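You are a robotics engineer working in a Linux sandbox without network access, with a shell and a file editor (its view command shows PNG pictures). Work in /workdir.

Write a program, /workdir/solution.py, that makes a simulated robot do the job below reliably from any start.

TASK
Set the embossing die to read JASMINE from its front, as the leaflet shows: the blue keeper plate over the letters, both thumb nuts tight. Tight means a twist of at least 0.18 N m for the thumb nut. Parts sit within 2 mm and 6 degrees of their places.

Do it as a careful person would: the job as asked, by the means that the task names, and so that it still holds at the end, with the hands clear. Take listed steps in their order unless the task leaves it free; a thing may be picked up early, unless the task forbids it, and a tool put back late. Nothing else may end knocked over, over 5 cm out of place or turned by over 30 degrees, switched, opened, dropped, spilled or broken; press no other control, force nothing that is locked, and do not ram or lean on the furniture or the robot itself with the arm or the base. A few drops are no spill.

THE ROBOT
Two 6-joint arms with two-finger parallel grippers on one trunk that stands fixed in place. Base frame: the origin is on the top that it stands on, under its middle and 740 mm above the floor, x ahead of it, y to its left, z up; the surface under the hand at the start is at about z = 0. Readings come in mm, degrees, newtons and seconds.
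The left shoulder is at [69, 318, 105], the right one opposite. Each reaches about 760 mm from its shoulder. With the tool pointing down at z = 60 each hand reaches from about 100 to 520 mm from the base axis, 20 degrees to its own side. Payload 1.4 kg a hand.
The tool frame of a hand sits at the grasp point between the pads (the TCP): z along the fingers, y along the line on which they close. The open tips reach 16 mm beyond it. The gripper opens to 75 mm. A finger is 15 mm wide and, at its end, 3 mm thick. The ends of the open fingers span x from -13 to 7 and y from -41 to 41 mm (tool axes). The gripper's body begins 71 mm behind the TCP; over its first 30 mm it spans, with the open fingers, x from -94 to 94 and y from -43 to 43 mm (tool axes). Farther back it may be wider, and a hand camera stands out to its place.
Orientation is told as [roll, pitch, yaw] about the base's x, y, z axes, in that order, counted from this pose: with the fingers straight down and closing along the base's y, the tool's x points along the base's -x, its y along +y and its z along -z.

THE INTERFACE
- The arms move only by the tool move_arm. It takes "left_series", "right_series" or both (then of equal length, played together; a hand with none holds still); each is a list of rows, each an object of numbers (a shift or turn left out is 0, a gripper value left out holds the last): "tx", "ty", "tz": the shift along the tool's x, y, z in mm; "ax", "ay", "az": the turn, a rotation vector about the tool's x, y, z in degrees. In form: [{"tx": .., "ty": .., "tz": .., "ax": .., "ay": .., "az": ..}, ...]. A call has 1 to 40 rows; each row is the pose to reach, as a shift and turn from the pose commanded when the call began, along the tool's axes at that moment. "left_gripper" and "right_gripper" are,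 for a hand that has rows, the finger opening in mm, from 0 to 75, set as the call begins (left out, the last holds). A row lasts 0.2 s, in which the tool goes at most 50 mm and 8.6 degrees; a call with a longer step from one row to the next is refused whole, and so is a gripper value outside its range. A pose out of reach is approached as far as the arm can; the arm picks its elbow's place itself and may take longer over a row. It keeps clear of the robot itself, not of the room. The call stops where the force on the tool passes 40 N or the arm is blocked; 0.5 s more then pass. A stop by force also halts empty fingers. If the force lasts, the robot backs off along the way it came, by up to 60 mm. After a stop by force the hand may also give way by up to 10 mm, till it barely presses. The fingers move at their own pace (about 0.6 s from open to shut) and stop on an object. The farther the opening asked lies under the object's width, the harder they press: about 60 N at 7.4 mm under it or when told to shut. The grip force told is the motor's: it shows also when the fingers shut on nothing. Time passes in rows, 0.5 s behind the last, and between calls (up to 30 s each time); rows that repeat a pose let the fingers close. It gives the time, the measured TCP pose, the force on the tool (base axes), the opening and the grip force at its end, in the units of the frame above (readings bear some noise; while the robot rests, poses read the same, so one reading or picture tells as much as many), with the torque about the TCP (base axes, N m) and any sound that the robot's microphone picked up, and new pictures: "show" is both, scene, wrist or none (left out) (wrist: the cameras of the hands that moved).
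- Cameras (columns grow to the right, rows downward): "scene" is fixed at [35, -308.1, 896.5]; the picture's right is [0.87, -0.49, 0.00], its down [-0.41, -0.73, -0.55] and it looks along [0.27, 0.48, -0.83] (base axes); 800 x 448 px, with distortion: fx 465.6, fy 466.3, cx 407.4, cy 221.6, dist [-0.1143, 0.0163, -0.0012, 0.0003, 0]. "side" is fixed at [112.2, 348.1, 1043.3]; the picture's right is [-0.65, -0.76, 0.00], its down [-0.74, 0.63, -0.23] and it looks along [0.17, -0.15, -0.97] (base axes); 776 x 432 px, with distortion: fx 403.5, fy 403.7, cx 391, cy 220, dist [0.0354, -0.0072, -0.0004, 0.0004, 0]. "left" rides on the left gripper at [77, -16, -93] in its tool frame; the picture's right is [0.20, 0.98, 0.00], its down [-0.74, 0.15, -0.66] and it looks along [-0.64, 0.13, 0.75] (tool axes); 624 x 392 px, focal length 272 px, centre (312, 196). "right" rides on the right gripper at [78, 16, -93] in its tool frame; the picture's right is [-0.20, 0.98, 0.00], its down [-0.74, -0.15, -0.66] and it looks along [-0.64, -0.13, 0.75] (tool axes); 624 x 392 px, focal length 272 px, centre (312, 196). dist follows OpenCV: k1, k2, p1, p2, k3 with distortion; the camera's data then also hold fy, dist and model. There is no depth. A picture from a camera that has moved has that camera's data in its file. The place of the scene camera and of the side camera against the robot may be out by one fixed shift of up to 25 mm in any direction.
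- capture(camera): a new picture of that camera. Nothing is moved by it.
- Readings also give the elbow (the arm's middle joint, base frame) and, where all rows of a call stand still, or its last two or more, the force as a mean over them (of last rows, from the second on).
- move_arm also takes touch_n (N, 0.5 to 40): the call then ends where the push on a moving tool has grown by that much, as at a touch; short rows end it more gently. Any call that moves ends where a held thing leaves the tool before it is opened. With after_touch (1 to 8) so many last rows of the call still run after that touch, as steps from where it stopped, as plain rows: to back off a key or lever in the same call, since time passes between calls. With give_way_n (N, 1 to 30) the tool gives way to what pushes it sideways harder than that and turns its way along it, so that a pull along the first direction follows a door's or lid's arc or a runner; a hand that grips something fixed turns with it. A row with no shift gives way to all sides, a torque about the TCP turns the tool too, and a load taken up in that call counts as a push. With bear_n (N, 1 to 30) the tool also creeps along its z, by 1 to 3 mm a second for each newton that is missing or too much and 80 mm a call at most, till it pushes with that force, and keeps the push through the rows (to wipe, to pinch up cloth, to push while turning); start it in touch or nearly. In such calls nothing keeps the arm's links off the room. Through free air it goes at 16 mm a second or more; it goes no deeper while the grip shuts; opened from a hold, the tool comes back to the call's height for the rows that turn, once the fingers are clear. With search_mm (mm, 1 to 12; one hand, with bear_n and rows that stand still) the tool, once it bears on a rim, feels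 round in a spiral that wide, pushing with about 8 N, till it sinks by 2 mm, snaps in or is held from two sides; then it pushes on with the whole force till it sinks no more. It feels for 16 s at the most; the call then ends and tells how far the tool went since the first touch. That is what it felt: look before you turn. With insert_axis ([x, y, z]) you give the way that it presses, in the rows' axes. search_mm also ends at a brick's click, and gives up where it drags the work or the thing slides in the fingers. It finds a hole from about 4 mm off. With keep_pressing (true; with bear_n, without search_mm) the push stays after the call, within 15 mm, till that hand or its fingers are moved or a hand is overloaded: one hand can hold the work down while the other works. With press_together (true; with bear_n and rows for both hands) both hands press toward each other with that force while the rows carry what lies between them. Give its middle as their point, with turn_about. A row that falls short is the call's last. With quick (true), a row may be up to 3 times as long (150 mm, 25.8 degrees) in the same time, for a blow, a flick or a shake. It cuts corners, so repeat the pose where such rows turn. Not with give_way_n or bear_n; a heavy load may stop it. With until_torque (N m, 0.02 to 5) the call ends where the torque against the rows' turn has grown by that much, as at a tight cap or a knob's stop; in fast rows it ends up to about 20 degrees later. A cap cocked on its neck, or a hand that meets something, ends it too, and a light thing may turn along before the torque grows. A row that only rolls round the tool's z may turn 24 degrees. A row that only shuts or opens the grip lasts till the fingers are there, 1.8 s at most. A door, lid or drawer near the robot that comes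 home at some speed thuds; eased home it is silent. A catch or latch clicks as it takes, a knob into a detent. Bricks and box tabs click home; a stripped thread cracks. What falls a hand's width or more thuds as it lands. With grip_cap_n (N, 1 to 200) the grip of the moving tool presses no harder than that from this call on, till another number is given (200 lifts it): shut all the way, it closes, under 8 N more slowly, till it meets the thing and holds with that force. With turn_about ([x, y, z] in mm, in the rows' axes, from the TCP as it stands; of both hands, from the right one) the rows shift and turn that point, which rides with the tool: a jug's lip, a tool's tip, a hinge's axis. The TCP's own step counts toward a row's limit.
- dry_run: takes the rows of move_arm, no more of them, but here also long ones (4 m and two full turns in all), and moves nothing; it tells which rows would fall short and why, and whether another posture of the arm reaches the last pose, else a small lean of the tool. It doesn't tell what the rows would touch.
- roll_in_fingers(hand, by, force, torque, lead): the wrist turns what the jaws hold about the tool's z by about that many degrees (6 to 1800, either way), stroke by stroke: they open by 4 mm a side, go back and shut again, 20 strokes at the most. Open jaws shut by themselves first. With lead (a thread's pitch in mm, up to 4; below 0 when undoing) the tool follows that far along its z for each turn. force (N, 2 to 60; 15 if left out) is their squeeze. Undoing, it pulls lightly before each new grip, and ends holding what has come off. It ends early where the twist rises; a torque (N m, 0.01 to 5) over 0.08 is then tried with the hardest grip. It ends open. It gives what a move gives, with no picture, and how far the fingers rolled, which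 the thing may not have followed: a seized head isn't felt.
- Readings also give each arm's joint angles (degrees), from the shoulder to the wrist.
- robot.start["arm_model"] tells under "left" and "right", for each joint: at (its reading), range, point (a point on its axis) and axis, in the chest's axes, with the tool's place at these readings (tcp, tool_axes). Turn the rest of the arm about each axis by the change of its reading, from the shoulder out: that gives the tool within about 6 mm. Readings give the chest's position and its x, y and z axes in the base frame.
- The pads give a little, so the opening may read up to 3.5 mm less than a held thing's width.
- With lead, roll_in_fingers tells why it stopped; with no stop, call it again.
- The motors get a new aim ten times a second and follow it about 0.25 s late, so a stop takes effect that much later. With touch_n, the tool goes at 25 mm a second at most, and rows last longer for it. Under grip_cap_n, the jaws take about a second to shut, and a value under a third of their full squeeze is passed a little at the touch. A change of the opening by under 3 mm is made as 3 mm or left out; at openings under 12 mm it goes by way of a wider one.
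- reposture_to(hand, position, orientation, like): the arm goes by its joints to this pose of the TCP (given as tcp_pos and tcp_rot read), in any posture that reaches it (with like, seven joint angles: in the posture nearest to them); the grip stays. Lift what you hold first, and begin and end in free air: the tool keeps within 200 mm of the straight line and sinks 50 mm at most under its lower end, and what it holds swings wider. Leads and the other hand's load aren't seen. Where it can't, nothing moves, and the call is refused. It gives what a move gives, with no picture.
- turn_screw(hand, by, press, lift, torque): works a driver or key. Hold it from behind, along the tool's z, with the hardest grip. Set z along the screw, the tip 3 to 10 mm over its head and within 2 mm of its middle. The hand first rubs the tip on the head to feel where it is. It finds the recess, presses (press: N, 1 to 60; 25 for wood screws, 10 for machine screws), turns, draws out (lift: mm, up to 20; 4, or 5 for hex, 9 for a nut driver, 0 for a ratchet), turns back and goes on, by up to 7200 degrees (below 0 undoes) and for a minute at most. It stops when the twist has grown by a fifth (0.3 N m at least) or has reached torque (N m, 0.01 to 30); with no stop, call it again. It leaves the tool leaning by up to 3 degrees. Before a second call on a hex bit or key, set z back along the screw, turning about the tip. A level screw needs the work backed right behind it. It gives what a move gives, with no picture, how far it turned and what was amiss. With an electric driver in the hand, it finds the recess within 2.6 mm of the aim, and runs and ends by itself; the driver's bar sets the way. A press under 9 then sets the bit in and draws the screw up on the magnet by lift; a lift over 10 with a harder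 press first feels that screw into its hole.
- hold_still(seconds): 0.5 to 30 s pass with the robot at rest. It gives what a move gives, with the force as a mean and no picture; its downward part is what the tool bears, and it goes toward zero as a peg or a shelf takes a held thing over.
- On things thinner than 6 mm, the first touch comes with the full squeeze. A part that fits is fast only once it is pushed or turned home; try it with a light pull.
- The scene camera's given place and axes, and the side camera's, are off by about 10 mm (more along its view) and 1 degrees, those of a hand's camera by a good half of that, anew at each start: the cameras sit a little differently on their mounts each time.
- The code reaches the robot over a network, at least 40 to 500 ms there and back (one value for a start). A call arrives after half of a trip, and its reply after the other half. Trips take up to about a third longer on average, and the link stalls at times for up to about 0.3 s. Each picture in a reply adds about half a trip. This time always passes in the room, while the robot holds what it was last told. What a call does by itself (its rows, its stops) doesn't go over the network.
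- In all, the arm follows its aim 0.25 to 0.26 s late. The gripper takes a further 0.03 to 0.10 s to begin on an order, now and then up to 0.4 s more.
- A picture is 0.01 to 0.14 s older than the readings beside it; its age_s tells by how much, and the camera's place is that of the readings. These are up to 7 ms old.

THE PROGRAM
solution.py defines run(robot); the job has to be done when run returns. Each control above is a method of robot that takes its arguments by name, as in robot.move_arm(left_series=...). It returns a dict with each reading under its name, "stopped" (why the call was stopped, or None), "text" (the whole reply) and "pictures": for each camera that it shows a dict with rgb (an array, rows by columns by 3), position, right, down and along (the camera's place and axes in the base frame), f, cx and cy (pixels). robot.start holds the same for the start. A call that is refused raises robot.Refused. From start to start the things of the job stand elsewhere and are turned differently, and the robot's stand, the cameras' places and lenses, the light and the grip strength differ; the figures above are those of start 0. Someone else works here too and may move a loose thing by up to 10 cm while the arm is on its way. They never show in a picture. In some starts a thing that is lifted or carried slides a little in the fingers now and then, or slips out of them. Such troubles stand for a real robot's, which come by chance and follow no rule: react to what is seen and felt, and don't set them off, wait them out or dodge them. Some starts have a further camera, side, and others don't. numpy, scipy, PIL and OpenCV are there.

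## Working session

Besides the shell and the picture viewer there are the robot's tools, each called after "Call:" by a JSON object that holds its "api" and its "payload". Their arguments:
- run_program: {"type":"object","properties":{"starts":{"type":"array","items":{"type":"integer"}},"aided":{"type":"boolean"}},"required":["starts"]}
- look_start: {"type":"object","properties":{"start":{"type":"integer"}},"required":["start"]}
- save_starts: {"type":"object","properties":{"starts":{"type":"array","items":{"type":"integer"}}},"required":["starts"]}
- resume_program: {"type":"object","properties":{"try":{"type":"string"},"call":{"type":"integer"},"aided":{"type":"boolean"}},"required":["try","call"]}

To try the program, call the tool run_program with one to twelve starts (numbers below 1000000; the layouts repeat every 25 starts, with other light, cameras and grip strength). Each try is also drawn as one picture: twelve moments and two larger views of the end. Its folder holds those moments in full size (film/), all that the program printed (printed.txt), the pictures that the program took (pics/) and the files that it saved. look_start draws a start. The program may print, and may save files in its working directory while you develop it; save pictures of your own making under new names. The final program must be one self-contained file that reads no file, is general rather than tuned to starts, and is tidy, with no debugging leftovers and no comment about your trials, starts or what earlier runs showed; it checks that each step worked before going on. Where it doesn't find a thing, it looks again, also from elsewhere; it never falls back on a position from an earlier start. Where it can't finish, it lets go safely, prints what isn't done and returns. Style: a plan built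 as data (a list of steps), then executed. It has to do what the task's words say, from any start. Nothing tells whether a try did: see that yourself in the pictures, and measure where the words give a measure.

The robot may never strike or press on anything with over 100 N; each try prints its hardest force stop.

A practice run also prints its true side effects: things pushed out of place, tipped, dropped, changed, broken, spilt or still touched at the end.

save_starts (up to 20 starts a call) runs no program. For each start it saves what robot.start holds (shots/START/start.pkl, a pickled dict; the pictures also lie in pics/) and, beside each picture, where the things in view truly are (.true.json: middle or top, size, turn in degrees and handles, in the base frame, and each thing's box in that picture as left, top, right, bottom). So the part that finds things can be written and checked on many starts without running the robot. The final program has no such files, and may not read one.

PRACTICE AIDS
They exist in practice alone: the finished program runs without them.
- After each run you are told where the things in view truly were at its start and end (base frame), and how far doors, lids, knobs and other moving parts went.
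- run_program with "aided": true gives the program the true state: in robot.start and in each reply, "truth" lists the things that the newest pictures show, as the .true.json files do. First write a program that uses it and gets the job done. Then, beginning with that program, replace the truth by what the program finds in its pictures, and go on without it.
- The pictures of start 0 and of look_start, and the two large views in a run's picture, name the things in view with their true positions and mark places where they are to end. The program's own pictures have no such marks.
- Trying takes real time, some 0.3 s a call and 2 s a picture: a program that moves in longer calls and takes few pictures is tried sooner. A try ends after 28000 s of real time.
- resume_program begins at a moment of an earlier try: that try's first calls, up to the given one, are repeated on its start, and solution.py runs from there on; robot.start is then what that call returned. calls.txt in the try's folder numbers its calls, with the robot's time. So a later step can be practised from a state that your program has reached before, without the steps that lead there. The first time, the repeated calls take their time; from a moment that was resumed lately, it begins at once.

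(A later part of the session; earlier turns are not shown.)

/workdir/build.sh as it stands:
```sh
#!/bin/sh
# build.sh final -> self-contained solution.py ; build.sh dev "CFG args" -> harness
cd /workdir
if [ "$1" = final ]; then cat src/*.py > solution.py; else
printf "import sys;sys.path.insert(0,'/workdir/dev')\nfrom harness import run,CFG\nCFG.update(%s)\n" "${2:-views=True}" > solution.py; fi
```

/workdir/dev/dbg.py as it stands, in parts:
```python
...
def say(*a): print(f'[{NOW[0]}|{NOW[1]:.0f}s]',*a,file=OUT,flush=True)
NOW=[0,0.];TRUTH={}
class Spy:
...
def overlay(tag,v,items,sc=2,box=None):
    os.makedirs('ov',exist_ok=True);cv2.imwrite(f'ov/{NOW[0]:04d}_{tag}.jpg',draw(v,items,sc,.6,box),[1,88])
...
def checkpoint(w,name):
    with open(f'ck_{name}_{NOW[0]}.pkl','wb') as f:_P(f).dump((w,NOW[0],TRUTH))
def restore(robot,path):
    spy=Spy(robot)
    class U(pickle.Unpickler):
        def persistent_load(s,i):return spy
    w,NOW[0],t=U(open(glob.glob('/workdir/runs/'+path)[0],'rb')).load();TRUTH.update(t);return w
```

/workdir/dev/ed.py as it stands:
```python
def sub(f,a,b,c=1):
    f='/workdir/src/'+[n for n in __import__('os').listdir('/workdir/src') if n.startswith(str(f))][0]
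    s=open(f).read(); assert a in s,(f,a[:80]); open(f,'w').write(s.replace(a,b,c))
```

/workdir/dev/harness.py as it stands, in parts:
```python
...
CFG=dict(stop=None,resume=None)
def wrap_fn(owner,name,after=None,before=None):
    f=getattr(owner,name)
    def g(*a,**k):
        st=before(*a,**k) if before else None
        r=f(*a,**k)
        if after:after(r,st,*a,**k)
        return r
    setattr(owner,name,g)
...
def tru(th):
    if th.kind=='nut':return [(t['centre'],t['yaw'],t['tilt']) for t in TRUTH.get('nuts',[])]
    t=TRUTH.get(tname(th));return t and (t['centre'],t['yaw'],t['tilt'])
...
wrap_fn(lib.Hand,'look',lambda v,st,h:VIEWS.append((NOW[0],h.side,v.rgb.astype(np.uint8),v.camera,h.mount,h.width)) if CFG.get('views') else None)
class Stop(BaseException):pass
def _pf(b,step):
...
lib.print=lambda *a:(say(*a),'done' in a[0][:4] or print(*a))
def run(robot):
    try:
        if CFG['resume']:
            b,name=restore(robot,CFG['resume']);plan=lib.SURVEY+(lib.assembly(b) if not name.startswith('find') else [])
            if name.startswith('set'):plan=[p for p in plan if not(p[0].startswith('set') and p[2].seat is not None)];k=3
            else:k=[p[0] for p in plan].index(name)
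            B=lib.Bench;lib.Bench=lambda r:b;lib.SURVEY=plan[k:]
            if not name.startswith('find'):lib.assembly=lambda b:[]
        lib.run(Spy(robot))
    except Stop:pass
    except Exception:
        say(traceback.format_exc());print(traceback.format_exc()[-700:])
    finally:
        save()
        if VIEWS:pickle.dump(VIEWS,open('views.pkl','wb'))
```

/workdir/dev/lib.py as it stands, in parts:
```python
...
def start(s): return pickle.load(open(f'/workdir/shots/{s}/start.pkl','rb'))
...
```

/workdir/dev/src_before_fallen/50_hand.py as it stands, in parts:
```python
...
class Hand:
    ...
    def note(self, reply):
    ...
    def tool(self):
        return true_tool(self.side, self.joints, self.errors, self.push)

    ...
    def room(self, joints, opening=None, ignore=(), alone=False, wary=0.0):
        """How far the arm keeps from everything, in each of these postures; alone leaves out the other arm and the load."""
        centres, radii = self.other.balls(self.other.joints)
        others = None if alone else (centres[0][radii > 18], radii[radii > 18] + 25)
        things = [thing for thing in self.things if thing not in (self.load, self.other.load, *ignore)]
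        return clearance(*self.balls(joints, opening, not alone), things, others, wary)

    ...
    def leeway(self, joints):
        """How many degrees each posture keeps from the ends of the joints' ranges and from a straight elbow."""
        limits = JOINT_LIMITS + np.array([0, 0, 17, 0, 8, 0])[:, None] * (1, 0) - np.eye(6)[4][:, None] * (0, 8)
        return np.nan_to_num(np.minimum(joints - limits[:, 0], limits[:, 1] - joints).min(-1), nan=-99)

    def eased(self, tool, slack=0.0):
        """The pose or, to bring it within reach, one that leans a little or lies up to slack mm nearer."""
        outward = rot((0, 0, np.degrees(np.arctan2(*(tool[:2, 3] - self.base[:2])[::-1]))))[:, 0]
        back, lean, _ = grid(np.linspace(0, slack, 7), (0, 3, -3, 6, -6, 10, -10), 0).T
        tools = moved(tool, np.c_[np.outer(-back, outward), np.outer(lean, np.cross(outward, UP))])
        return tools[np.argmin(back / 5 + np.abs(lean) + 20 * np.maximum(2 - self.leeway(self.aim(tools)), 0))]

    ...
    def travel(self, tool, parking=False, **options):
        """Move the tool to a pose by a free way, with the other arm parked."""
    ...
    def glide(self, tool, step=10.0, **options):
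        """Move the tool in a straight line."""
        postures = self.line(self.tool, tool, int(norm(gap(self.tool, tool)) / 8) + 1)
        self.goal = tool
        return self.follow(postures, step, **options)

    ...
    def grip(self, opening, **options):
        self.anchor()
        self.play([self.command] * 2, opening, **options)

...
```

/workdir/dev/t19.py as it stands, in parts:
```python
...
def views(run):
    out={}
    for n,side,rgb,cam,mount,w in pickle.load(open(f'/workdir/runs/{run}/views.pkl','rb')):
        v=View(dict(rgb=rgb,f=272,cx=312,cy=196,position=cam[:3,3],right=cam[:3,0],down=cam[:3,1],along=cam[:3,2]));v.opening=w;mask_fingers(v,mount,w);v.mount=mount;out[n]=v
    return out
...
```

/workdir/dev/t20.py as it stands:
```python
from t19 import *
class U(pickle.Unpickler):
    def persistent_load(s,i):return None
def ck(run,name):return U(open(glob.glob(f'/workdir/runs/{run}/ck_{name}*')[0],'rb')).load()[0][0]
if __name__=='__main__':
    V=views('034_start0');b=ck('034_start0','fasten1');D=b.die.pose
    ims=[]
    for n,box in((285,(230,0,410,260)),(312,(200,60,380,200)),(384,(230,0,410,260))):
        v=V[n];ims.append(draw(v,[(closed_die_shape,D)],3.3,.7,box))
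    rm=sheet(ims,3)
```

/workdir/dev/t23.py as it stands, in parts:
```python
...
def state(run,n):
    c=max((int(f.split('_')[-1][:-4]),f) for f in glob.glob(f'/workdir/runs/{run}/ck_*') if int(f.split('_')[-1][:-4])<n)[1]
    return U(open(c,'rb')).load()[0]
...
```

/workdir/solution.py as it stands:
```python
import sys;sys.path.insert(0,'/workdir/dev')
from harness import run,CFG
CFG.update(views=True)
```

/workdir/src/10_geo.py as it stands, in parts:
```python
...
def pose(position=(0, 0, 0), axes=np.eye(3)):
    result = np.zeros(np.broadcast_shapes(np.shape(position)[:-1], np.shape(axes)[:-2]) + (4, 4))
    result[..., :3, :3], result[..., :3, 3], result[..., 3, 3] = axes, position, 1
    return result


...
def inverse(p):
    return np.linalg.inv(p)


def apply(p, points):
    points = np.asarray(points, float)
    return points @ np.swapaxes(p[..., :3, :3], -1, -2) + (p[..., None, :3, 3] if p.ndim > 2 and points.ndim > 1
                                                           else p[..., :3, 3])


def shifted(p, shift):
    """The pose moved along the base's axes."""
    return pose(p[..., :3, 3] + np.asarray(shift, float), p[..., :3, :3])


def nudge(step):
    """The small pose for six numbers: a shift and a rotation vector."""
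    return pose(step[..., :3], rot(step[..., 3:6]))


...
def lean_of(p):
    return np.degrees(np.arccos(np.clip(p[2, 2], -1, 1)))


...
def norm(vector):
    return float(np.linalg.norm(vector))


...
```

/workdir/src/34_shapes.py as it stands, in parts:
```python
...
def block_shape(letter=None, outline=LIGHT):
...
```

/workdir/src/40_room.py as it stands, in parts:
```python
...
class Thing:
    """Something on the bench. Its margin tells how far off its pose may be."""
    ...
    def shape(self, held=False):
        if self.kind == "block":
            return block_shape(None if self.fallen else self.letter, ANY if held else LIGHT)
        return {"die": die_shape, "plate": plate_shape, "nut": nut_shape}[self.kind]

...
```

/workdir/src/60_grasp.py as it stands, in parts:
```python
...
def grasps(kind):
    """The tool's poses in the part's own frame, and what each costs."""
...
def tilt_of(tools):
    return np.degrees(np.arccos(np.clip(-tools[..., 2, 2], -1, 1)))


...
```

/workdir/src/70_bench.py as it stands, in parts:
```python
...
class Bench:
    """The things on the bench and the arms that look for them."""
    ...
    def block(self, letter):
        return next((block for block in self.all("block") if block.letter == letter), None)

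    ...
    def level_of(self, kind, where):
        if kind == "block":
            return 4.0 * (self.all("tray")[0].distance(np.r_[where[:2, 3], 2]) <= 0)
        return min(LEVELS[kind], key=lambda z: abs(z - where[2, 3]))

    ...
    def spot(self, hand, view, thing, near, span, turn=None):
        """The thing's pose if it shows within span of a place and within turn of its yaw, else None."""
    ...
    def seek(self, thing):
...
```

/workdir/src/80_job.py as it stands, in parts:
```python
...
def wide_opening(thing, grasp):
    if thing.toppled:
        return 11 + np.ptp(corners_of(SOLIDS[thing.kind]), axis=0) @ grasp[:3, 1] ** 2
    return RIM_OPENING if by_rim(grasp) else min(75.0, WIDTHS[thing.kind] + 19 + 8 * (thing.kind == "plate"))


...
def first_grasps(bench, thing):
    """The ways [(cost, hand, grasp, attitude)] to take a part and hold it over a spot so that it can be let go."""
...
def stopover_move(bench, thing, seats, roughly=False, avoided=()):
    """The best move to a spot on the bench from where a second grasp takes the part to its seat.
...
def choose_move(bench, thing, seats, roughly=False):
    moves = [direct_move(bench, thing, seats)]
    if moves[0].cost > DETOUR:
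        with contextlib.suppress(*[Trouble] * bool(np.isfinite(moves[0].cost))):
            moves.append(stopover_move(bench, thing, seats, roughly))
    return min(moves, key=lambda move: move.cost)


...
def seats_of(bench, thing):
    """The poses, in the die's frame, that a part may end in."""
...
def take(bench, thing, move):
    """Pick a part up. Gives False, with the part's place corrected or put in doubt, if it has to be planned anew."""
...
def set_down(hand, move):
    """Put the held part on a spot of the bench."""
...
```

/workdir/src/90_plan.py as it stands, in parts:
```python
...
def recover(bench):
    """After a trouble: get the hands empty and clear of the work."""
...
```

```bash
cd /workdir/dev; cat > e5.py <<'E'
from ed import sub
sub(70,'''        if kind == "block":
            return 4.0 *''','''        if kind in STANCES:
            return 4.0 *''')
sub(70,'''            if lean_of(found.pose) > 8 or abs(found.pose[2, 3] - self.level_of(thing.kind, found.pose)) > 5:
''','''            level, lean = (0, 2.5) if thing.kind == "plate" else (self.level_of(thing.kind, found.pose), 9)
            if lean_of(found.pose) > lean or abs(found.pose[2, 3] - level) > 5:
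''')
E
python3 e5.py; python3 - <<'E'
s=open('/workdir/dev/harness.py').read()
s=s.replace("class Stop(BaseException):pass","""lib.Thing.fallen=False
def _ff(r,st,v,th,others,near,span,hid):
    say('fallen?',th,span,[(round(lean_of(f.pose)),apply(f.pose,lib.MIDDLES[th.kind]*UP).round().tolist(),round(f.share,2),f.count) for f in r],tru(th) or '')
    overlay('fallen_'+th.kind,v,[(lib.block_shape() if th.kind=='block' else th.shape(),f.pose) for f in r],1.5)
    FALL.append((NOW[0],copy.deepcopy((th,others)),near,span,tru(th)));pickle.dump(FALL,open('fall.pkl','wb'))
FALL=[]
wrap_fn(lib,'fit_fallen',_ff)
wrap_fn(lib,'set_down',lambda r,th,h,m:say('set down',th,f'lean {lean_of(m.goal):.0f}',m.goal[:3,3]),lambda h,m:h.load)
def drop_test(b,names,seed):
    rng=np.random.default_rng(seed)
    for name in names:
        th=b.block(name) if len(name)==1 else b.all(name[:-1])[int(name[-1])]
        say('===== drop',name);checkpoint((b,'drop'),'drop'+name)
        try:
            for _ in range(4):
                if th.margin:b.seek(th)
                m=lib.choose_move(b,th,lib.seats_of(b,th))
                if lib.take(b,th,m):break
            h=m.hand;to=(b.die.pose@m.goal if m.final else m.goal)[:3,3]-h.tool[:3,3];to[2]=0
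            for _ in range(60):
                T=shifted(h.tool,to/norm(to)*rng.uniform(0,min(norm(to),CFG.get('far',200)))+rng.uniform(0,35)*UP)
                if th.kind!='plate':T=T@nudge(np.array([0,0,0,rng.uniform(-30,30),rng.uniform(-45,45),0]))
                if h.leeway(h.aim(T))>3 and h.room(h.aim(T))[0]>8:break
            h.travel(T);h.grip(75);h.glide(h.eased(shifted(h.tool,25*UP)));h.grip(0)
            say('dropped at',h.tool[:3,3])
            for k in range(8):
                try:
                    lib.recover(b)
                    if th.margin:b.seek(th)
                    if not th.fallen:say('STANDS',th,tru(th));break
                    m=lib.stopover_move(b,th,lib.seats_of(b,th))
                    if lib.take(b,th,m):lib.set_down(m.hand,m)
                except lib.Trouble as e:say('trouble',e);th.margin=1
            else:say('GAVE UP',th)
        except lib.Trouble as e:say('drop trouble',e);lib.recover(b)
class Stop(BaseException):pass""")
s=s.replace("""        if CFG['resume']:
            b,name=restore(robot,CFG['resume']);""","""        if CFG.get('drops'):
            b,name=restore(robot,CFG['resume']);drop_test(b,CFG['drops'],CFG.get('seed',0));raise Stop
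        if CFG['resume']:
            b,name=restore(robot,CFG['resume']);""")
open('/workdir/dev/harness.py','w').write(s)
E
cat > t38.py <<'E'
from t23 import *
import lib
lib.Thing.fallen=False
for run,n,L in(('036_start47',70,'E'),('036_start35',229,'N')):
    v=views(run)[n];b,step=state(run,n)
    th=b.block(L);th.fallen=True;th.margin=1
    near={'E':(576,306),'N':(223,11)}[L];t=time.time()
    r=b.spot(b.hands[0],v,th,np.r_[near,0.],130);print(r,time.time()-t)
    m=choose_move(b,th,seats_of(b,th));print(m.cost,m.hand.side,'take tilt',tilt_of(th.pose@m.grasp),'put tilt',tilt_of(m.goal@m.grasp),'lean',lean_of(m.goal),m.goal[:3,3],wide_opening(th,m.grasp),time.time()-t)
    for w in first_grasps(b,th)[:6]:print(round(w[0],1),w[1].side,tilt_of(th.pose@w[2]).round(),tilt_of(w[3]@w[2]).round(),round(lean_of(w[3])))
E
python3 t38.py; ls ../runs/036_start47/ck* ../runs/036_start35/ck* ../runs/036_start39/ck*
```

```text
[[ -0.86  -0.1   -0.49 618.79]
 [ -0.5    0.14   0.85 277.22]
 [ -0.02   0.99  -0.17  13.55]
 [  0.     0.     0.     1.  ]] 2.457313060760498
9.217973788004318 left take tilt 33.99999999999825 put tilt 44.99999999992428 lean 20.748190958867603 [477.43 195.35   3.94] 27.00304366911638 4.121277809143066
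7.2 left 34.0 45.0 21
10.8 left 26.0 26.0 100
11.2 left 26.0 26.0 100
11.2 left 15.0 15.0 100
11.3 left 34.0 34.0 100
11.4 left 26.0 15.0 100
[[  0.94   0.04  -0.34 178.89]
 [  0.35  -0.12   0.93  43.03]
 [ -0.01  -0.99  -0.13  17.93]
 [  0.     0.     0.     1.  ]] 2.6831085681915283
11.922496715172581 left take tilt 0.0 put tilt 0.0 lean 97.28987125031996 [197.12 -17.45  12.94] 39.919489425395795 4.818359375
9.4 left 0.0 0.0 97
9.4 left 0.0 0.0 97
9.5 right 0.0 0.0 97
9.9 right 15.0 15.0 97
9.9 left 15.0 15.0 97
9.9 left 15.0 15.0 97
../runs/036_start35/ck_clearhands_364.pkl
../runs/036_start35/ck_fetchparts_53.pkl
../runs/036_start35/ck_findfront_0.pkl
../runs/036_start35/ck_findnuts_41.pkl
../runs/036_start35/ck_setA_111.pkl
../runs/036_start35/ck_setI_192.pkl
../runs/036_start35/ck_setJ_93.pkl
../runs/036_start35/ck_setM_149.pkl
../runs/036_start35/ck_setN_208.pkl
../runs/036_start35/ck_setS_129.pkl
../runs/036_start39/ck_checkword_199.pkl
../runs/036_start39/ck_clearhands_403.pkl
../runs/036_start39/ck_fasten1_231.pkl
../runs/036_start39/ck_fasten2_321.pkl
../runs/036_start39/ck_fetchparts_59.pkl
../runs/036_start39/ck_findfront_0.pkl
../runs/036_start39/ck_findnuts_46.pkl
../runs/036_start39/ck_layplate_201.pkl
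../runs/036_start39/ck_setA_169.pkl
../runs/036_start39/ck_setE_59.pkl
../runs/036_start39/ck_setI_117.pkl
../runs/036_start39/ck_setJ_184.pkl
../runs/036_start39/ck_setM_133.pkl
../runs/036_start39/ck_setN_79.pkl
../runs/036_start39/ck_setS_152.pkl
../runs/036_start47/ck_clearhands_375.pkl
../runs/036_start47/ck_fetchparts_57.pkl
../runs/036_start47/ck_findfront_0.pkl
../runs/036_start47/ck_findnuts_44.pkl
../runs/036_start47/ck_setE_57.pkl
```

```bash
cd /workdir; python3 - <<'E'
s=open('/workdir/dev/harness.py').read()
s=s.replace("""def run(robot):
    try:
""","""def run(robot):
    try:
        if isinstance(CFG['resume'],list):
            CFG.update(min(CFG['resume'],key=lambda c:abs(max(h.reply['t'] for h in restore(robot,c['resume'])[0].hands)-robot.start['t'])))
""")
open('/workdir/dev/harness.py','w').write(s)
E
./build.sh dev "views=True,resume=[dict(resume='036_start47/ck_setE_57.pkl',stop='letter I'),dict(resume='036_start35/ck_setN_208.pkl',stop='letter E')]"
```

```text
(no output)
```

Call:
{"api": "resume_program", "payload": {"try": "036_start47", "call": 57, "aided": true}}

```text
start 47: the program ran to its end; ended at 163 s after 0 calls; force stops 0; side effects: none; picture: runs/038_start47/film.png
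truly, at the start (base frame, mm): letter j block middle [456.0, 338.0, 19.0], turned -149.0 degrees; letter a block middle [496.0, 363.0, 19.0], turned -149.0 degrees; letter s block middle [485.0, 290.0, 19.0], turned -149.0 degrees; letter m block middle [608.0, 365.0, 19.0], turned -149.0 degrees; letter i block middle [526.0, 315.0, 19.0], turned -149.0 degrees; letter n block middle [619.0, 438.0, 19.0], turned -149.0 degrees; letter e block middle [578.0, 413.0, 19.0], turned -149.0 degrees; keeper plate middle [261.0, -42.0, 18.0], turned -139.0 degrees; thumb nut middle [181.0, 151.0, 9.0], turned -24.0 degrees; thumb nut middle [99.0, -83.0, 9.0], turned -120.0 degrees; leaflet middle [508.0, -89.0, 133.0], turned -135.0 degrees; plate rest middle [261.0, -42.0, 7.0], turned -139.0 degrees; letter o block middle [537.0, 388.0, 19.0], turned -149.0 degrees; letter tray middle [552.0, 364.0, 7.0], turned -149.0 degrees
truly, at the end (base frame, mm): letter j block middle [456.0, 338.0, 19.0], turned -149.0 degrees; letter a block middle [496.0, 363.0, 19.0], turned -149.0 degrees; letter s block middle [485.0, 290.0, 19.0], turned -149.0 degrees; letter m block middle [608.0, 365.0, 19.0], turned -149.0 degrees; letter i block middle [526.0, 315.0, 19.0], turned -149.0 degrees; letter n block middle [619.0, 438.0, 19.0], turned -149.0 degrees; letter e block middle [578.0, 413.0, 19.0], turned -149.0 degrees; keeper plate middle [261.0, -42.0, 18.0], turned -139.0 degrees; thumb nut middle [181.0, 151.0, 9.0], turned -24.0 degrees; thumb nut middle [99.0, -83.0, 9.0], turned -120.0 degrees; plate rest middle [261.0, -42.0, 7.0], turned -139.0 degrees; leaflet middle [508.0, -89.0, 133.0], turned -135.0 degrees; letter o block middle [537.0, 388.0, 19.0],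 turned -149.0 degrees; letter l block middle [567.0, 340.0, 19.0], turned -149.0 degrees; letter tray middle [552.0, 364.0, 7.0], turned -149.0 degrees
, plan[0]):
                   ~~~~~~~^^^^^^^^^^^^^^^^
  File "/workdir/dev/harness.py", line 8, in g
    st=before(*a,**k) if before else None
       ~~~~~~^^^^^^^^
  File "/workdir/dev/harness.py", line 94, in _pf
    say('=====',step[0]);checkpoint((b,step[0]),step[0].split()[0]+step[0].split()[-1])
                         ~~~~~~~~~~^^^^^^^^^^^^^^^^^^^^^^^^^^^^^^^^^^^^^^^^^^^^^^^^^^^^
  File "/workdir/dev/dbg.py", line 37, in checkpoint
    with open(f'ck_{name}_{NOW[0]}.pkl','wb') as f:_P(f).dump((w,NOW[0],TRUTH))
                                                   ~~~~~~~~~~^^^^^^^^^^^^^^^^^^
_pickle.PicklingError: Can't pickle <class 'lib.Bench'>: it's not the same object as lib.Bench
```

```bash
cd /workdir; python3 - <<'E'
s=open('/workdir/dev/harness.py').read()
s=s.replace("B=lib.Bench;lib.Bench=lambda r:b;","lib.Bench.__init__=lambda s,r:s.__dict__.update(b.__dict__);")
open('/workdir/dev/harness.py','w').write(s)
E
grep -n "__init__=" dev/harness.py; cat solution.py
```

```text
108:            lib.Bench.__init__=lambda s,r:s.__dict__.update(b.__dict__);lib.SURVEY=plan[k:]
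import sys;sys.path.insert(0,'/workdir/dev')
from harness import run,CFG
CFG.update(views=True,resume=[dict(resume='036_start47/ck_setE_57.pkl',stop='letter I'),dict(resume='036_start35/ck_setN_208.pkl',stop='letter E')])
```

Call:
{"api": "resume_program", "payload": {"try": "036_start47", "call": 57, "aided": true}}

```text
start 47: the program ran to its end; ended at 257 s after 37 calls; force stops 0; side effects: none; picture: runs/039_start47/film.png
truly, at the start (base frame, mm): letter j block middle [456.0, 338.0, 19.0], turned -149.0 degrees; letter a block middle [496.0, 363.0, 19.0], turned -149.0 degrees; letter s block middle [485.0, 290.0, 19.0], turned -149.0 degrees; letter m block middle [608.0, 365.0, 19.0], turned -149.0 degrees; letter i block middle [526.0, 315.0, 19.0], turned -149.0 degrees; letter n block middle [619.0, 438.0, 19.0], turned -149.0 degrees; letter e block middle [578.0, 413.0, 19.0], turned -149.0 degrees; keeper plate middle [261.0, -42.0, 18.0], turned -139.0 degrees; thumb nut middle [181.0, 151.0, 9.0], turned -24.0 degrees; thumb nut middle [99.0, -83.0, 9.0], turned -120.0 degrees; leaflet middle [508.0, -89.0, 133.0], turned -135.0 degrees; plate rest middle [261.0, -42.0, 7.0], turned -139.0 degrees; letter o block middle [537.0, 388.0, 19.0], turned -149.0 degrees; letter tray middle [552.0, 364.0, 7.0], turned -149.0 degrees
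truly, at the end (base frame, mm): letter j block middle [456.0, 338.0, 19.0], turned -149.0 degrees; letter a block middle [496.0, 363.0, 19.0], turned -149.0 degrees; letter s block middle [485.0, 290.0, 19.0], turned -149.0 degrees; letter m block middle [608.0, 365.0, 19.0], turned -149.0 degrees; letter i block middle [526.0, 315.0, 19.0], turned -149.0 degrees; letter n block middle [283.0, 127.0, 29.0], turned -135.0 degrees; letter e block middle [268.0, 113.0, 29.0], turned -136.0 degrees; keeper plate middle [261.0, -42.0, 18.0], turned -139.0 degrees; thumb nut middle [181.0, 151.0, 9.0], turned -24.0 degrees; thumb nut middle [99.0, -83.0, 9.0], turned -120.0 degrees; plate rest middle [261.0, -42.0, 7.0], turned -139.0 degrees; leaflet middle [508.0, -89.0, 133.0], turned -135.0 degrees; letter l block middle [567.0, 340.0, 19.0], turned -149.0 degrees; letter tray middle [552.0, 364.0, 7.0], turned -149.0 degrees; letter o block middle [537.0, 388.0, 19.0], turned -149.0 degrees
```

```bash
cd /workdir; cut -c1-200 runs/039_start47/out.txt | head -24; head -12 runs/039_start47/calls.txt | cut -c1-200; sed -n 57,70p runs/036_start47/calls.txt | cut -c1-250
```

```text
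[57|0s] ===== set the letter E
[57|0s] move letter E left cost 2.4 tilt 24 final
[59|173s] spot l letter E 20 [-4.88  3.68  0.1   0.79  0.25 -1.74] 0.84 113 [578. 440.   4.] -147 ([578.0, 413.0, 19.0], -149.0, 0)
[64|185s] again [ 0.35 -0.15  0.4  -0.14 -0.19  0.11] 0.78 87
[66|187s] again [ 0.69 -1.38 -0.05  0.   -0.13  0.03] 0.85 94
[67|189s] play 2 0 None w 17.0 51.9 [-0.03 -0.01 -0.02] [-2.5 -0.7  0.4] 
[70|199s] held [ 0.1   0.13 -0.07  0.04 -0.04 -0.02] 0.8/56 0.8/56 0.4/25 0.4/34 0.6/47 0.6/43 0.6/51 ([269.0, 113.0, 61.0], -135.0, 1)
[70|199s] die l [ 0.13 -0.2   0.07 -0.01  0.31 -0.09] 0.92 200
[74|209s] held [ 0.07  0.04 -0.05  0.01 -0.    0.  ] 0.8/61 0.8/61 0.4/25 0.5/41 0.6/47 0.6/43 0.7/55 ([269.0, 112.0, 44.0], -136.0, 0)
[74|209s] die l [-0.28 -0.63 -0.01 -0.12  0.45 -0.21] 0.82 152
[74|209s] aimed [ 0.41 -0.38 14.37 -0.   -0.4  -0.15] 23 -134 letter E ([269.0, 112.0, 44.0], -136.0, 0)
[75|212s] sink [ 0.28  1.26 -0.46  0.28  0.06 -0.04] [ 1.  -0.4  0.3]
[76|215s] sink [ 0.24  0.07  0.33 -0.18 -0.15 -0.12] [-0.4  0.2 -1.1]
[76|215s] work_in True [ 0.53  1.33 -0.14 -0.18 -0.15 -0.12]
[78|218s] done: set the letter E
[78|218s] ===== set the letter N
[78|218s] move letter N left cost 4.8 tilt 35 final
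[80|224s] spot l letter N 20 [-8.19  1.52  0.19  0.65  0.37 -1.78] 0.88 112 [618. 464.   4.] -147 ([619.0, 438.0, 19.0], -149.0, 0)
[84|233s] again [-0.06 -0.29  1.04  0.    0.11  0.63] 0.79 103
[85|234s] play 2 0 None w 17.3 52.0 [ 0.    0.   -0.02] [-0.6  1.2  1.3] 
[88|244s] held [-0.16 -0.05 -0.09  0.   -0.06 -0.01] 0.8/64 0.8/67 0.8/68 0.6/54 0.5/50 0.8/65 0.7/40 ([283.0, 129.0, 60.0], -135.0, 1)
[88|244s] die l [-1.39  0.29  0.37 -0.15  0.2   0.06] 0.86 206
[90|247s] held [-0.02  0.    0.01  0.01 -0.08  0.01] 0.6/50 0.5/39 0.4/22 0.4/38 0.5/40 0.6/46 0.6/34 ([283.0, 129.0, 42.0], -135.0, 0)
[90|247s] die l [-0.65 -0.08  0.16  0.09  0.22  0.04] 0.84 170
1 4.0 s reposture_to
2 6.9 s move_arm
3 8.1 s reposture_to
4 11.7 s move_arm
5 12.0 s capture
6 12.5 s capture
7 19.4 s move_arm
8 21.1 s move_arm
9 22.2 s move_arm
10 24.4 s move_arm
11 25.4 s move_arm
12 27.2 s move_arm
57 163.1 s move_arm
58 172.6 s move_arm
59 173.7 s move_arm
60 175.7 s move_arm
61 177.9 s move_arm
62 181.2 s move_arm
63 182.3 s move_arm
64 184.0 s move_arm
65 186.5 s move_arm
66 188.7 s move_arm
67 189.8 s reposture_to
68 191.3 s move_arm
69 194.8 s move_arm
70 195.9 s move_arm
```

```bash
cd /workdir; python3 - <<'E'
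s=open('/workdir/dev/harness.py').read()
s=s.replace("""        lib.run(Spy(robot))
""","""            if CFG.get('slipped'):
                h=b.hands[CFG['slipped'][0]=='r'];th=b.block(CFG['slipped'][1])
                for g in b.hands:g.note(robot.start);g.anchored=False
                h.parked=False;h.load=th;h.hold=inverse(lib.grasps('block')[0][4]);lib.recover(b)
        lib.run(Spy(robot))
""")
open('/workdir/dev/harness.py','w').write(s)
E
./build.sh dev "views=True,resume=[dict(resume='036_start47/ck_setE_57.pkl',stop='letter N',slipped='lE'),dict(resume='036_start35/ck_setN_208.pkl',stop='check',slipped='lN')]"
```

```text
(no output)
```

Call:
{"api": "resume_program", "payload": {"try": "036_start47", "call": 66, "aided": true}}

```text
start 47: the program ran to its end; ended at 261 s after 27 calls; force stops 0; side effects: none; picture: runs/040_start47/film.png
truly, at the start (base frame, mm): letter j block middle [456.0, 338.0, 19.0], turned -149.0 degrees; letter a block middle [496.0, 363.0, 19.0], turned -149.0 degrees; letter s block middle [485.0, 290.0, 19.0], turned -149.0 degrees; letter m block middle [608.0, 365.0, 19.0], turned -149.0 degrees; letter i block middle [526.0, 315.0, 19.0], turned -149.0 degrees; letter n block middle [619.0, 438.0, 19.0], turned -149.0 degrees; letter e block middle [578.0, 413.0, 19.0], turned -149.0 degrees; keeper plate middle [261.0, -42.0, 18.0], turned -139.0 degrees; thumb nut middle [181.0, 151.0, 9.0], turned -24.0 degrees; thumb nut middle [99.0, -83.0, 9.0], turned -120.0 degrees; leaflet middle [508.0, -89.0, 133.0], turned -135.0 degrees; plate rest middle [261.0, -42.0, 7.0], turned -139.0 degrees; letter o block middle [537.0, 388.0, 19.0], turned -149.0 degrees; letter tray middle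 [552.0, 364.0, 7.0], turned -149.0 degrees
truly, at the end (base frame, mm): letter j block middle [456.0, 338.0, 19.0], turned -149.0 degrees; letter a block middle [496.0, 363.0, 19.0], turned -149.0 degrees; letter s block middle [485.0, 290.0, 19.0], turned -149.0 degrees; letter m block middle [608.0, 365.0, 19.0], turned -149.0 degrees; letter i block middle [526.0, 315.0, 19.0], turned -149.0 degrees; letter n block middle [619.0, 438.0, 19.0], turned -149.0 degrees; letter e block middle [269.0, 113.0, 29.0], turned -135.0 degrees; keeper plate middle [261.0, -42.0, 18.0], turned -139.0 degrees; thumb nut middle [181.0, 151.0, 9.0], turned -24.0 degrees; thumb nut middle [99.0, -83.0, 9.0], turned -120.0 degrees; plate rest middle [261.0, -42.0, 7.0], turned -139.0 degrees; leaflet middle [508.0, -89.0, 133.0], turned -135.0 degrees; letter l block middle [567.0, 340.0, 19.0], turned -149.0 degrees; letter tray middle [552.0, 364.0, 7.0], turned -149.0 degrees; letter o block middle [537.0, 388.0, 19.0], turned -149.0 degrees
```

Call:
{"api": "resume_program", "payload": {"try": "036_start35", "call": 225, "aided": true}}

```text
start 35: the program ran to its end; ended at 794 s after 97 calls; force stops 0; side effects: none; picture: runs/041_start35/film.png
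truly, at the start (base frame, mm): letter j block middle [334.0, 122.0, 19.0], turned 22.0 degrees; letter a block middle [289.0, 104.0, 19.0], turned 22.0 degrees; letter s block middle [313.0, 174.0, 19.0], turned 22.0 degrees; letter m block middle [179.0, 120.0, 19.0], turned 22.0 degrees; letter i block middle [268.0, 156.0, 19.0], turned 22.0 degrees; letter n block middle [155.0, 50.0, 19.0], turned 22.0 degrees; letter e block middle [200.0, 68.0, 19.0], turned 22.0 degrees; keeper plate middle [666.0, 140.0, 18.0], turned 19.0 degrees; thumb nut middle [536.0, -69.0, 9.0], turned -127.0 degrees; thumb nut middle [695.0, -84.0, 9.0], turned 143.0 degrees; leaflet middle [489.0, 360.0, 133.0], turned -6.0 degrees; letter l block middle [224.0, 138.0, 19.0], turned 22.0 degrees; letter tray middle [234.0, 112.0, 7.0], turned 22.0 degrees; letter o block middle [245.0, 86.0, 19.0], turned 22.0 degrees; letter t block middle [135.0, 102.0, 19.0], turned 22.0 degrees; plate rest middle [666.0, 140.0, 7.0], turned 19.0 degrees
truly, at the end (base frame, mm): letter j block middle [410.0, 10.0, 29.0], turned 0.0 degrees; letter a block middle [430.0, 10.0, 29.0], turned 0.0 degrees; letter s block middle [450.0, 10.0, 29.0], turned 0.0 degrees; letter m block middle [470.0, 10.0, 29.0], turned -1.0 degrees; letter i block middle [490.0, 10.0, 29.0], turned -1.0 degrees; letter n block middle [510.0, 10.0, 29.0], turned 180.0 degrees; letter e block middle [530.0, 10.0, 29.0], turned -1.0 degrees; keeper plate middle [386.0, -109.0, 4.0], turned -31.0 degrees; thumb nut middle [536.0, -69.0, 9.0], turned -127.0 degrees; thumb nut middle [495.0, -218.0, 9.0], turned 142.0 degrees; plate rest middle [666.0, 140.0, 7.0], turned 19.0 degrees; letter o block middle [245.0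, 85.0, 19.0], turned 22.0 degrees; letter tray middle [234.0, 111.0, 7.0], turned 22.0 degrees; letter l block middle [224.0, 137.0, 19.0], turned 22.0 degrees; leaflet middle [489.0, 360.0, 133.0], turned -6.0 degrees; letter t block middle [135.0, 100.0, 19.0], turned 22.0 degrees
```

```bash
cd /workdir; cut -c1-220 runs/040_start47/out.txt | head -24; cut -c1-220 runs/041_start35/out.txt | grep -v "sink\|die \|held\|rub" | head -50
```

```text
[63|208s] set down letter E lean 0 [420. 440.   0.]
[63|208s] ===== set the letter E
[65|213s] spot l letter E 130 [ -7.52  -4.45  -0.66   0.13  -0.74 179.16] 0.83 108 [412. 436.   0.] -151 ([414.0, 418.0, 15.0], -152.0, 0)
[65|213s] move letter E left cost 1.7 tilt 8 final
[67|219s] spot l letter E 20 [ 2.09  2.6  -0.61  0.47  0.11  0.38] 0.88 119 [415. 438.   0.] -150 ([414.0, 418.0, 15.0], -152.0, 0)
[70|226s] again [-0.67 -0.42 -0.59  0.02  0.04  0.03] 0.87 118
[71|228s] play 2 0 None w 17.3 51.5 [-0.01 -0.04 -0.01] [-1.4 -1.1 -0.1] 
[74|236s] held [ 0.03  0.12 -0.02  0.02  0.05  0.01] 0.8/47 0.6/35 0.8/48 0.7/41 0.8/49 0.7/41 0.7/41 ([270.0, 113.0, 59.0], -135.0, 0)
[74|236s] die l [ 0.13 -0.12  0.13 -0.22  0.31 -0.23] 0.81 175
[78|246s] held [ 0.05  0.04 -0.07 -0.    0.11  0.  ] 0.7/45 0.7/39 0.7/43 0.5/37 0.8/47 0.7/39 0.6/35 ([269.0, 114.0, 45.0], -135.0, 0)
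[78|246s] die l [-0.28 -0.49  0.17 -0.3   0.34 -0.24] 0.86 176
[80|251s] held [ 0.09  0.    0.09 -0.   -0.01  0.  ] 0.7/42 0.7/44 0.5/28 0.5/36 0.5/40 0.5/25 0.7/48 ([268.0, 113.0, 43.0], -135.0, 0)
[80|251s] die l [-0.24 -0.82  0.1  -0.23  0.31 -0.3 ] 0.84 171
[80|251s] aimed [-0.05  0.47 13.88  0.15  0.12  0.01] 8 -134 letter E ([268.0, 113.0, 43.0], -135.0, 0)
[81|254s] sink [-0.41  0.33 -1.12  0.21  0.04  0.11] [-2.   1.7 -2.9]
[82|257s] sink [ 0.19  0.28  1.53  0.01 -0.17 -0.01] [ 0.  1. -1.]
[82|257s] work_in True [-0.22  0.61  0.41  0.01 -0.17 -0.01]
[84|261s] done: set the letter E
[84|261s] ===== set the letter N
[84|261s] real 83.45292544364929 cpu 5.118540453
[210|531s] ===== set the letter E
[210|531s] move letter E left cost 2.9 tilt 30 final
[212|534s] spot l letter E 20 [ 0.62  5.4   1.72 -0.35  0.38  3.93] 0.78 94 [198.  73.   4.] 24 ([200.0, 68.0, 19.0], 22.0, 0)
[217|544s] again [-0.35  0.86 -0.04 -0.05 -0.03 -0.18] 0.58 75
[218|546s] play 2 0 None w 17.2 55.3 [0.04 0.04 0.  ] [ 0.3 -0.3  1.2] 
[225|562s] aimed [ 0.53  0.68 15.53 -0.35 -0.02  0.1 ] 30 -179 letter E ([528.0, 10.0, 45.0], -1.0, 0)
[232|588s] work_in True [-0.08 -0.42  1.99  0.17  0.06 -0.17]
[234|591s] done: set the letter E
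[234|591s] ===== set the letter N
[236|596s] fallen? letter N 130 [] ([176.0, 57.0, 15.0], 19.0, 100)
[236|596s] spot l letter N 130 NONE None [223.  10.   0.] 17 ([176.0, 57.0, 15.0], 19.0, 100)
[238|603s] fallen? letter N 130 [(88, [346.0, 33.0, 8.0], 0.73, 44)] ([176.0, 57.0, 15.0], 19.0, 100)
[238|603s] spot l letter N 130 [113.83  34.83   7.85  29.47  88.45 -55.38] None [337.  45.   8.] -61 ([176.0, 57.0, 15.0], 19.0, 100)
[238|603s] move letter N right cost 6.7 tilt 43 spot [ 299.22 -129.55    0.52] -30 rim False
[242|624s] fallen? letter N 20 [] ([176.0, 57.0, 15.0], 19.0, 100)
[242|624s] spot r letter N 20 NONE None [337.  45.   8.] -61 ([176.0, 57.0, 15.0], 19.0, 100)
[244|627s] fallen? letter N 20 [] ([176.0, 57.0, 15.0], 19.0, 100)
[244|627s] spot r letter N 20 NONE None [337.  45.   8.] -61 ([176.0, 57.0, 15.0], 19.0, 100)
[247|643s] spot l tray 130 [2.5 7.5 0.  0.  0.  4. ] None [230. 118.   0.] 24 ([234.0, 112.0, 7.0], 22.0, 0)
[251|650s] tray [('J', 410, 19, 1, 0), ('A', 430, 20, 1, 0), ('S', 450, 20, 1, 0), ('M', 470, 21, 1, 0), ('I', 490, 21, 1, 0), ('N', 337, 45, -61, 1), ('E', 530, 22, 1, 0), ('T', 130, 106, 24, 0), ('O', 241, 94, 27, 0), 
[253|652s] fallen? letter N 130 [] ([176.0, 57.0, 15.0], 19.0, 100)
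[253|652s] spot l letter N 130 NONE None [337.  45.   8.] -61 ([176.0, 57.0, 15.0], 19.0, 100)
[255|657s] fallen? letter N 130 [] ([176.0, 57.0, 15.0], 19.0, 100)
[255|657s] spot l letter N 130 NONE None [337.  45.   8.] -61 ([176.0, 57.0, 15.0], 19.0, 100)
[260|676s] fallen? letter N 130 [] ([176.0, 57.0, 15.0], 19.0, 100)
[260|676s] spot r letter N 130 NONE None [337.  45.   8.] -61 ([176.0, 57.0, 15.0], 19.0, 100)
[262|682s] fallen? letter N 130 [] ([176.0, 57.0, 15.0], 19.0, 100)
[262|682s] spot r letter N 130 NONE None [337.  45.   8.] -61 ([176.0, 57.0, 15.0], 19.0, 100)
[265|700s] fallen? letter N 130 [] ([176.0, 57.0, 15.0], 19.0, 100)
[265|700s] spot l letter N 130 NONE None [337.  45.   8.] -61 ([176.0, 57.0, 15.0], 19.0, 100)
[267|704s] fallen? letter N 130 [] ([176.0, 57.0, 15.0], 19.0, 100)
[267|704s] spot l letter N 130 NONE None [337.  45.   8.] -61 ([176.0, 57.0, 15.0], 19.0, 100)
[269|712s] fallen? letter N 130 [(101, [174.0, 62.0, 16.0], 0.66, 55)] ([176.0, 57.0, 15.0], 19.0, 100)
[269|712s] spot l letter N 130 [-158.51    3.71   10.56   97.41   65.96  111.71] None [179.  49.  18.] -160 ([176.0, 57.0, 15.0], 19.0, 100)
[269|712s] move letter N left cost 8.0 tilt 56 spot [ 153.55 -128.04    2.8 ] -60 rim False
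[271|719s] fallen? letter N 20 [(102, [176.0, 57.0, 15.0], 0.9, 78), (100, [182.0, 44.0, 15.0], 0.65, 58)] ([176.0, 57.0, 15.0], 19.0, 100)
[271|719s] spot l letter N 20 [ 2.79 -4.96 -0.45 -0.76 -1.71  0.63] None [182.  44.  18.] -160 ([176.0, 57.0, 15.0], 19.0, 100)
[275|729s] again [-0.63  1.12  1.51 -0.33  0.08 -0.12] 0.67 64
[279|737s] again [-0.01  0.51  0.39 -0.25  0.08  0.18] 0.73 67
[280|738s] play 2 0 None w 15.6 54.2 [ 0.02 -0.01  0.02] [ 0.  -1.1  0.3] 
[285|751s] set down letter N lean 16 [ 153.55 -128.04    2.8 ]
[287|754s] fallen? letter N 130 [(4, [155.0, -126.0, 17.0], 0.71, 70)] ([151.0, -131.0, 15.0], 119.0, 0)
[287|754s] spot l letter N 10 [ 0.46  0.79  2.83 -7.98 14.28  0.38] 0.89 116 [ 154. -127.    0.] -60 ([151.0, -131.0, 15.0], 119.0, 0)
[287|754s] spot l letter N 130 [ 0.46  0.79  2.83 -7.98 14.28  0.38] 0.89 116 [ 154. -127.    0.] -60 ([151.0, -131.0, 15.0], 119.0, 0)
[287|754s] move letter N left cost 2.6 tilt 24 final
[289|762s] spot l letter N 20 NONE None [ 154. -127.    0.] -60 ([151.0, -131.0, 15.0], 119.0, 0)
[291|764s] spot l letter N 20 [ 1.44 -2.83  5.88 -0.8   0.48 -0.13] 0.88 121 [ 155. -130.    0.] -60 ([151.0, -131.0, 15.0], 119.0, 0)
[293|768s] again [-1.33  1.06  0.6   0.06  0.19  0.09] 0.69 83
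[294|769s] play 2 0 None w 17.2 54.9 [0.08 0.01 0.05] [-0.9 -0.1  2.7] 
[301|786s] aimed [ 0.22 -0.5  17.98 -0.22 -0.23 -0.21] 24 -179 letter N ([508.0, 9.0, 47.0], 179.0, 1)
```

```bash
cd /workdir; rm -f dev/m.png; ls runs/041_start35/ov | grep fallen | tr '\n' ' '; python3 dev/ov.py 041_start35 3 620 0236_fallen 0238_fallen 0242_fallen 0265_fallen 0269_fallen 0271_fallen; cat dev/ov.py
```

```text
0236_fallen_block.jpg 0238_fallen_block.jpg 0242_fallen_block.jpg 0244_fallen_block.jpg 0253_fallen_block.jpg 0255_fallen_block.jpg 0260_fallen_block.jpg 0262_fallen_block.jpg 0265_fallen_block.jpg 0267_fallen_block.jpg 0269_fallen_block.jpg 0271_fallen_block.jpg 0287_fallen_block.jpg import sys,glob,cv2
sys.path.insert(0,'/workdir/dev')
from lib import sheet
run,cols,wd=sys.argv[1],int(sys.argv[2]),int(sys.argv[3]);ims=[]
for p in sys.argv[4:]:
    for f in sorted(glob.glob(f'/workdir/runs/{run}/{p}' if '/' in p else f'/workdir/runs/{run}/ov/*{p}*')):
        im=cv2.imread(f);im=cv2.resize(im,(wd,int(wd*im.shape[0]/im.shape[1])),interpolation=cv2.INTER_AREA);cv2.putText(im,f.split('/')[-1][:-4],(4,14),0,.5,(0,255,255),1);ims.append(im)
sheet(ims,cols)
```

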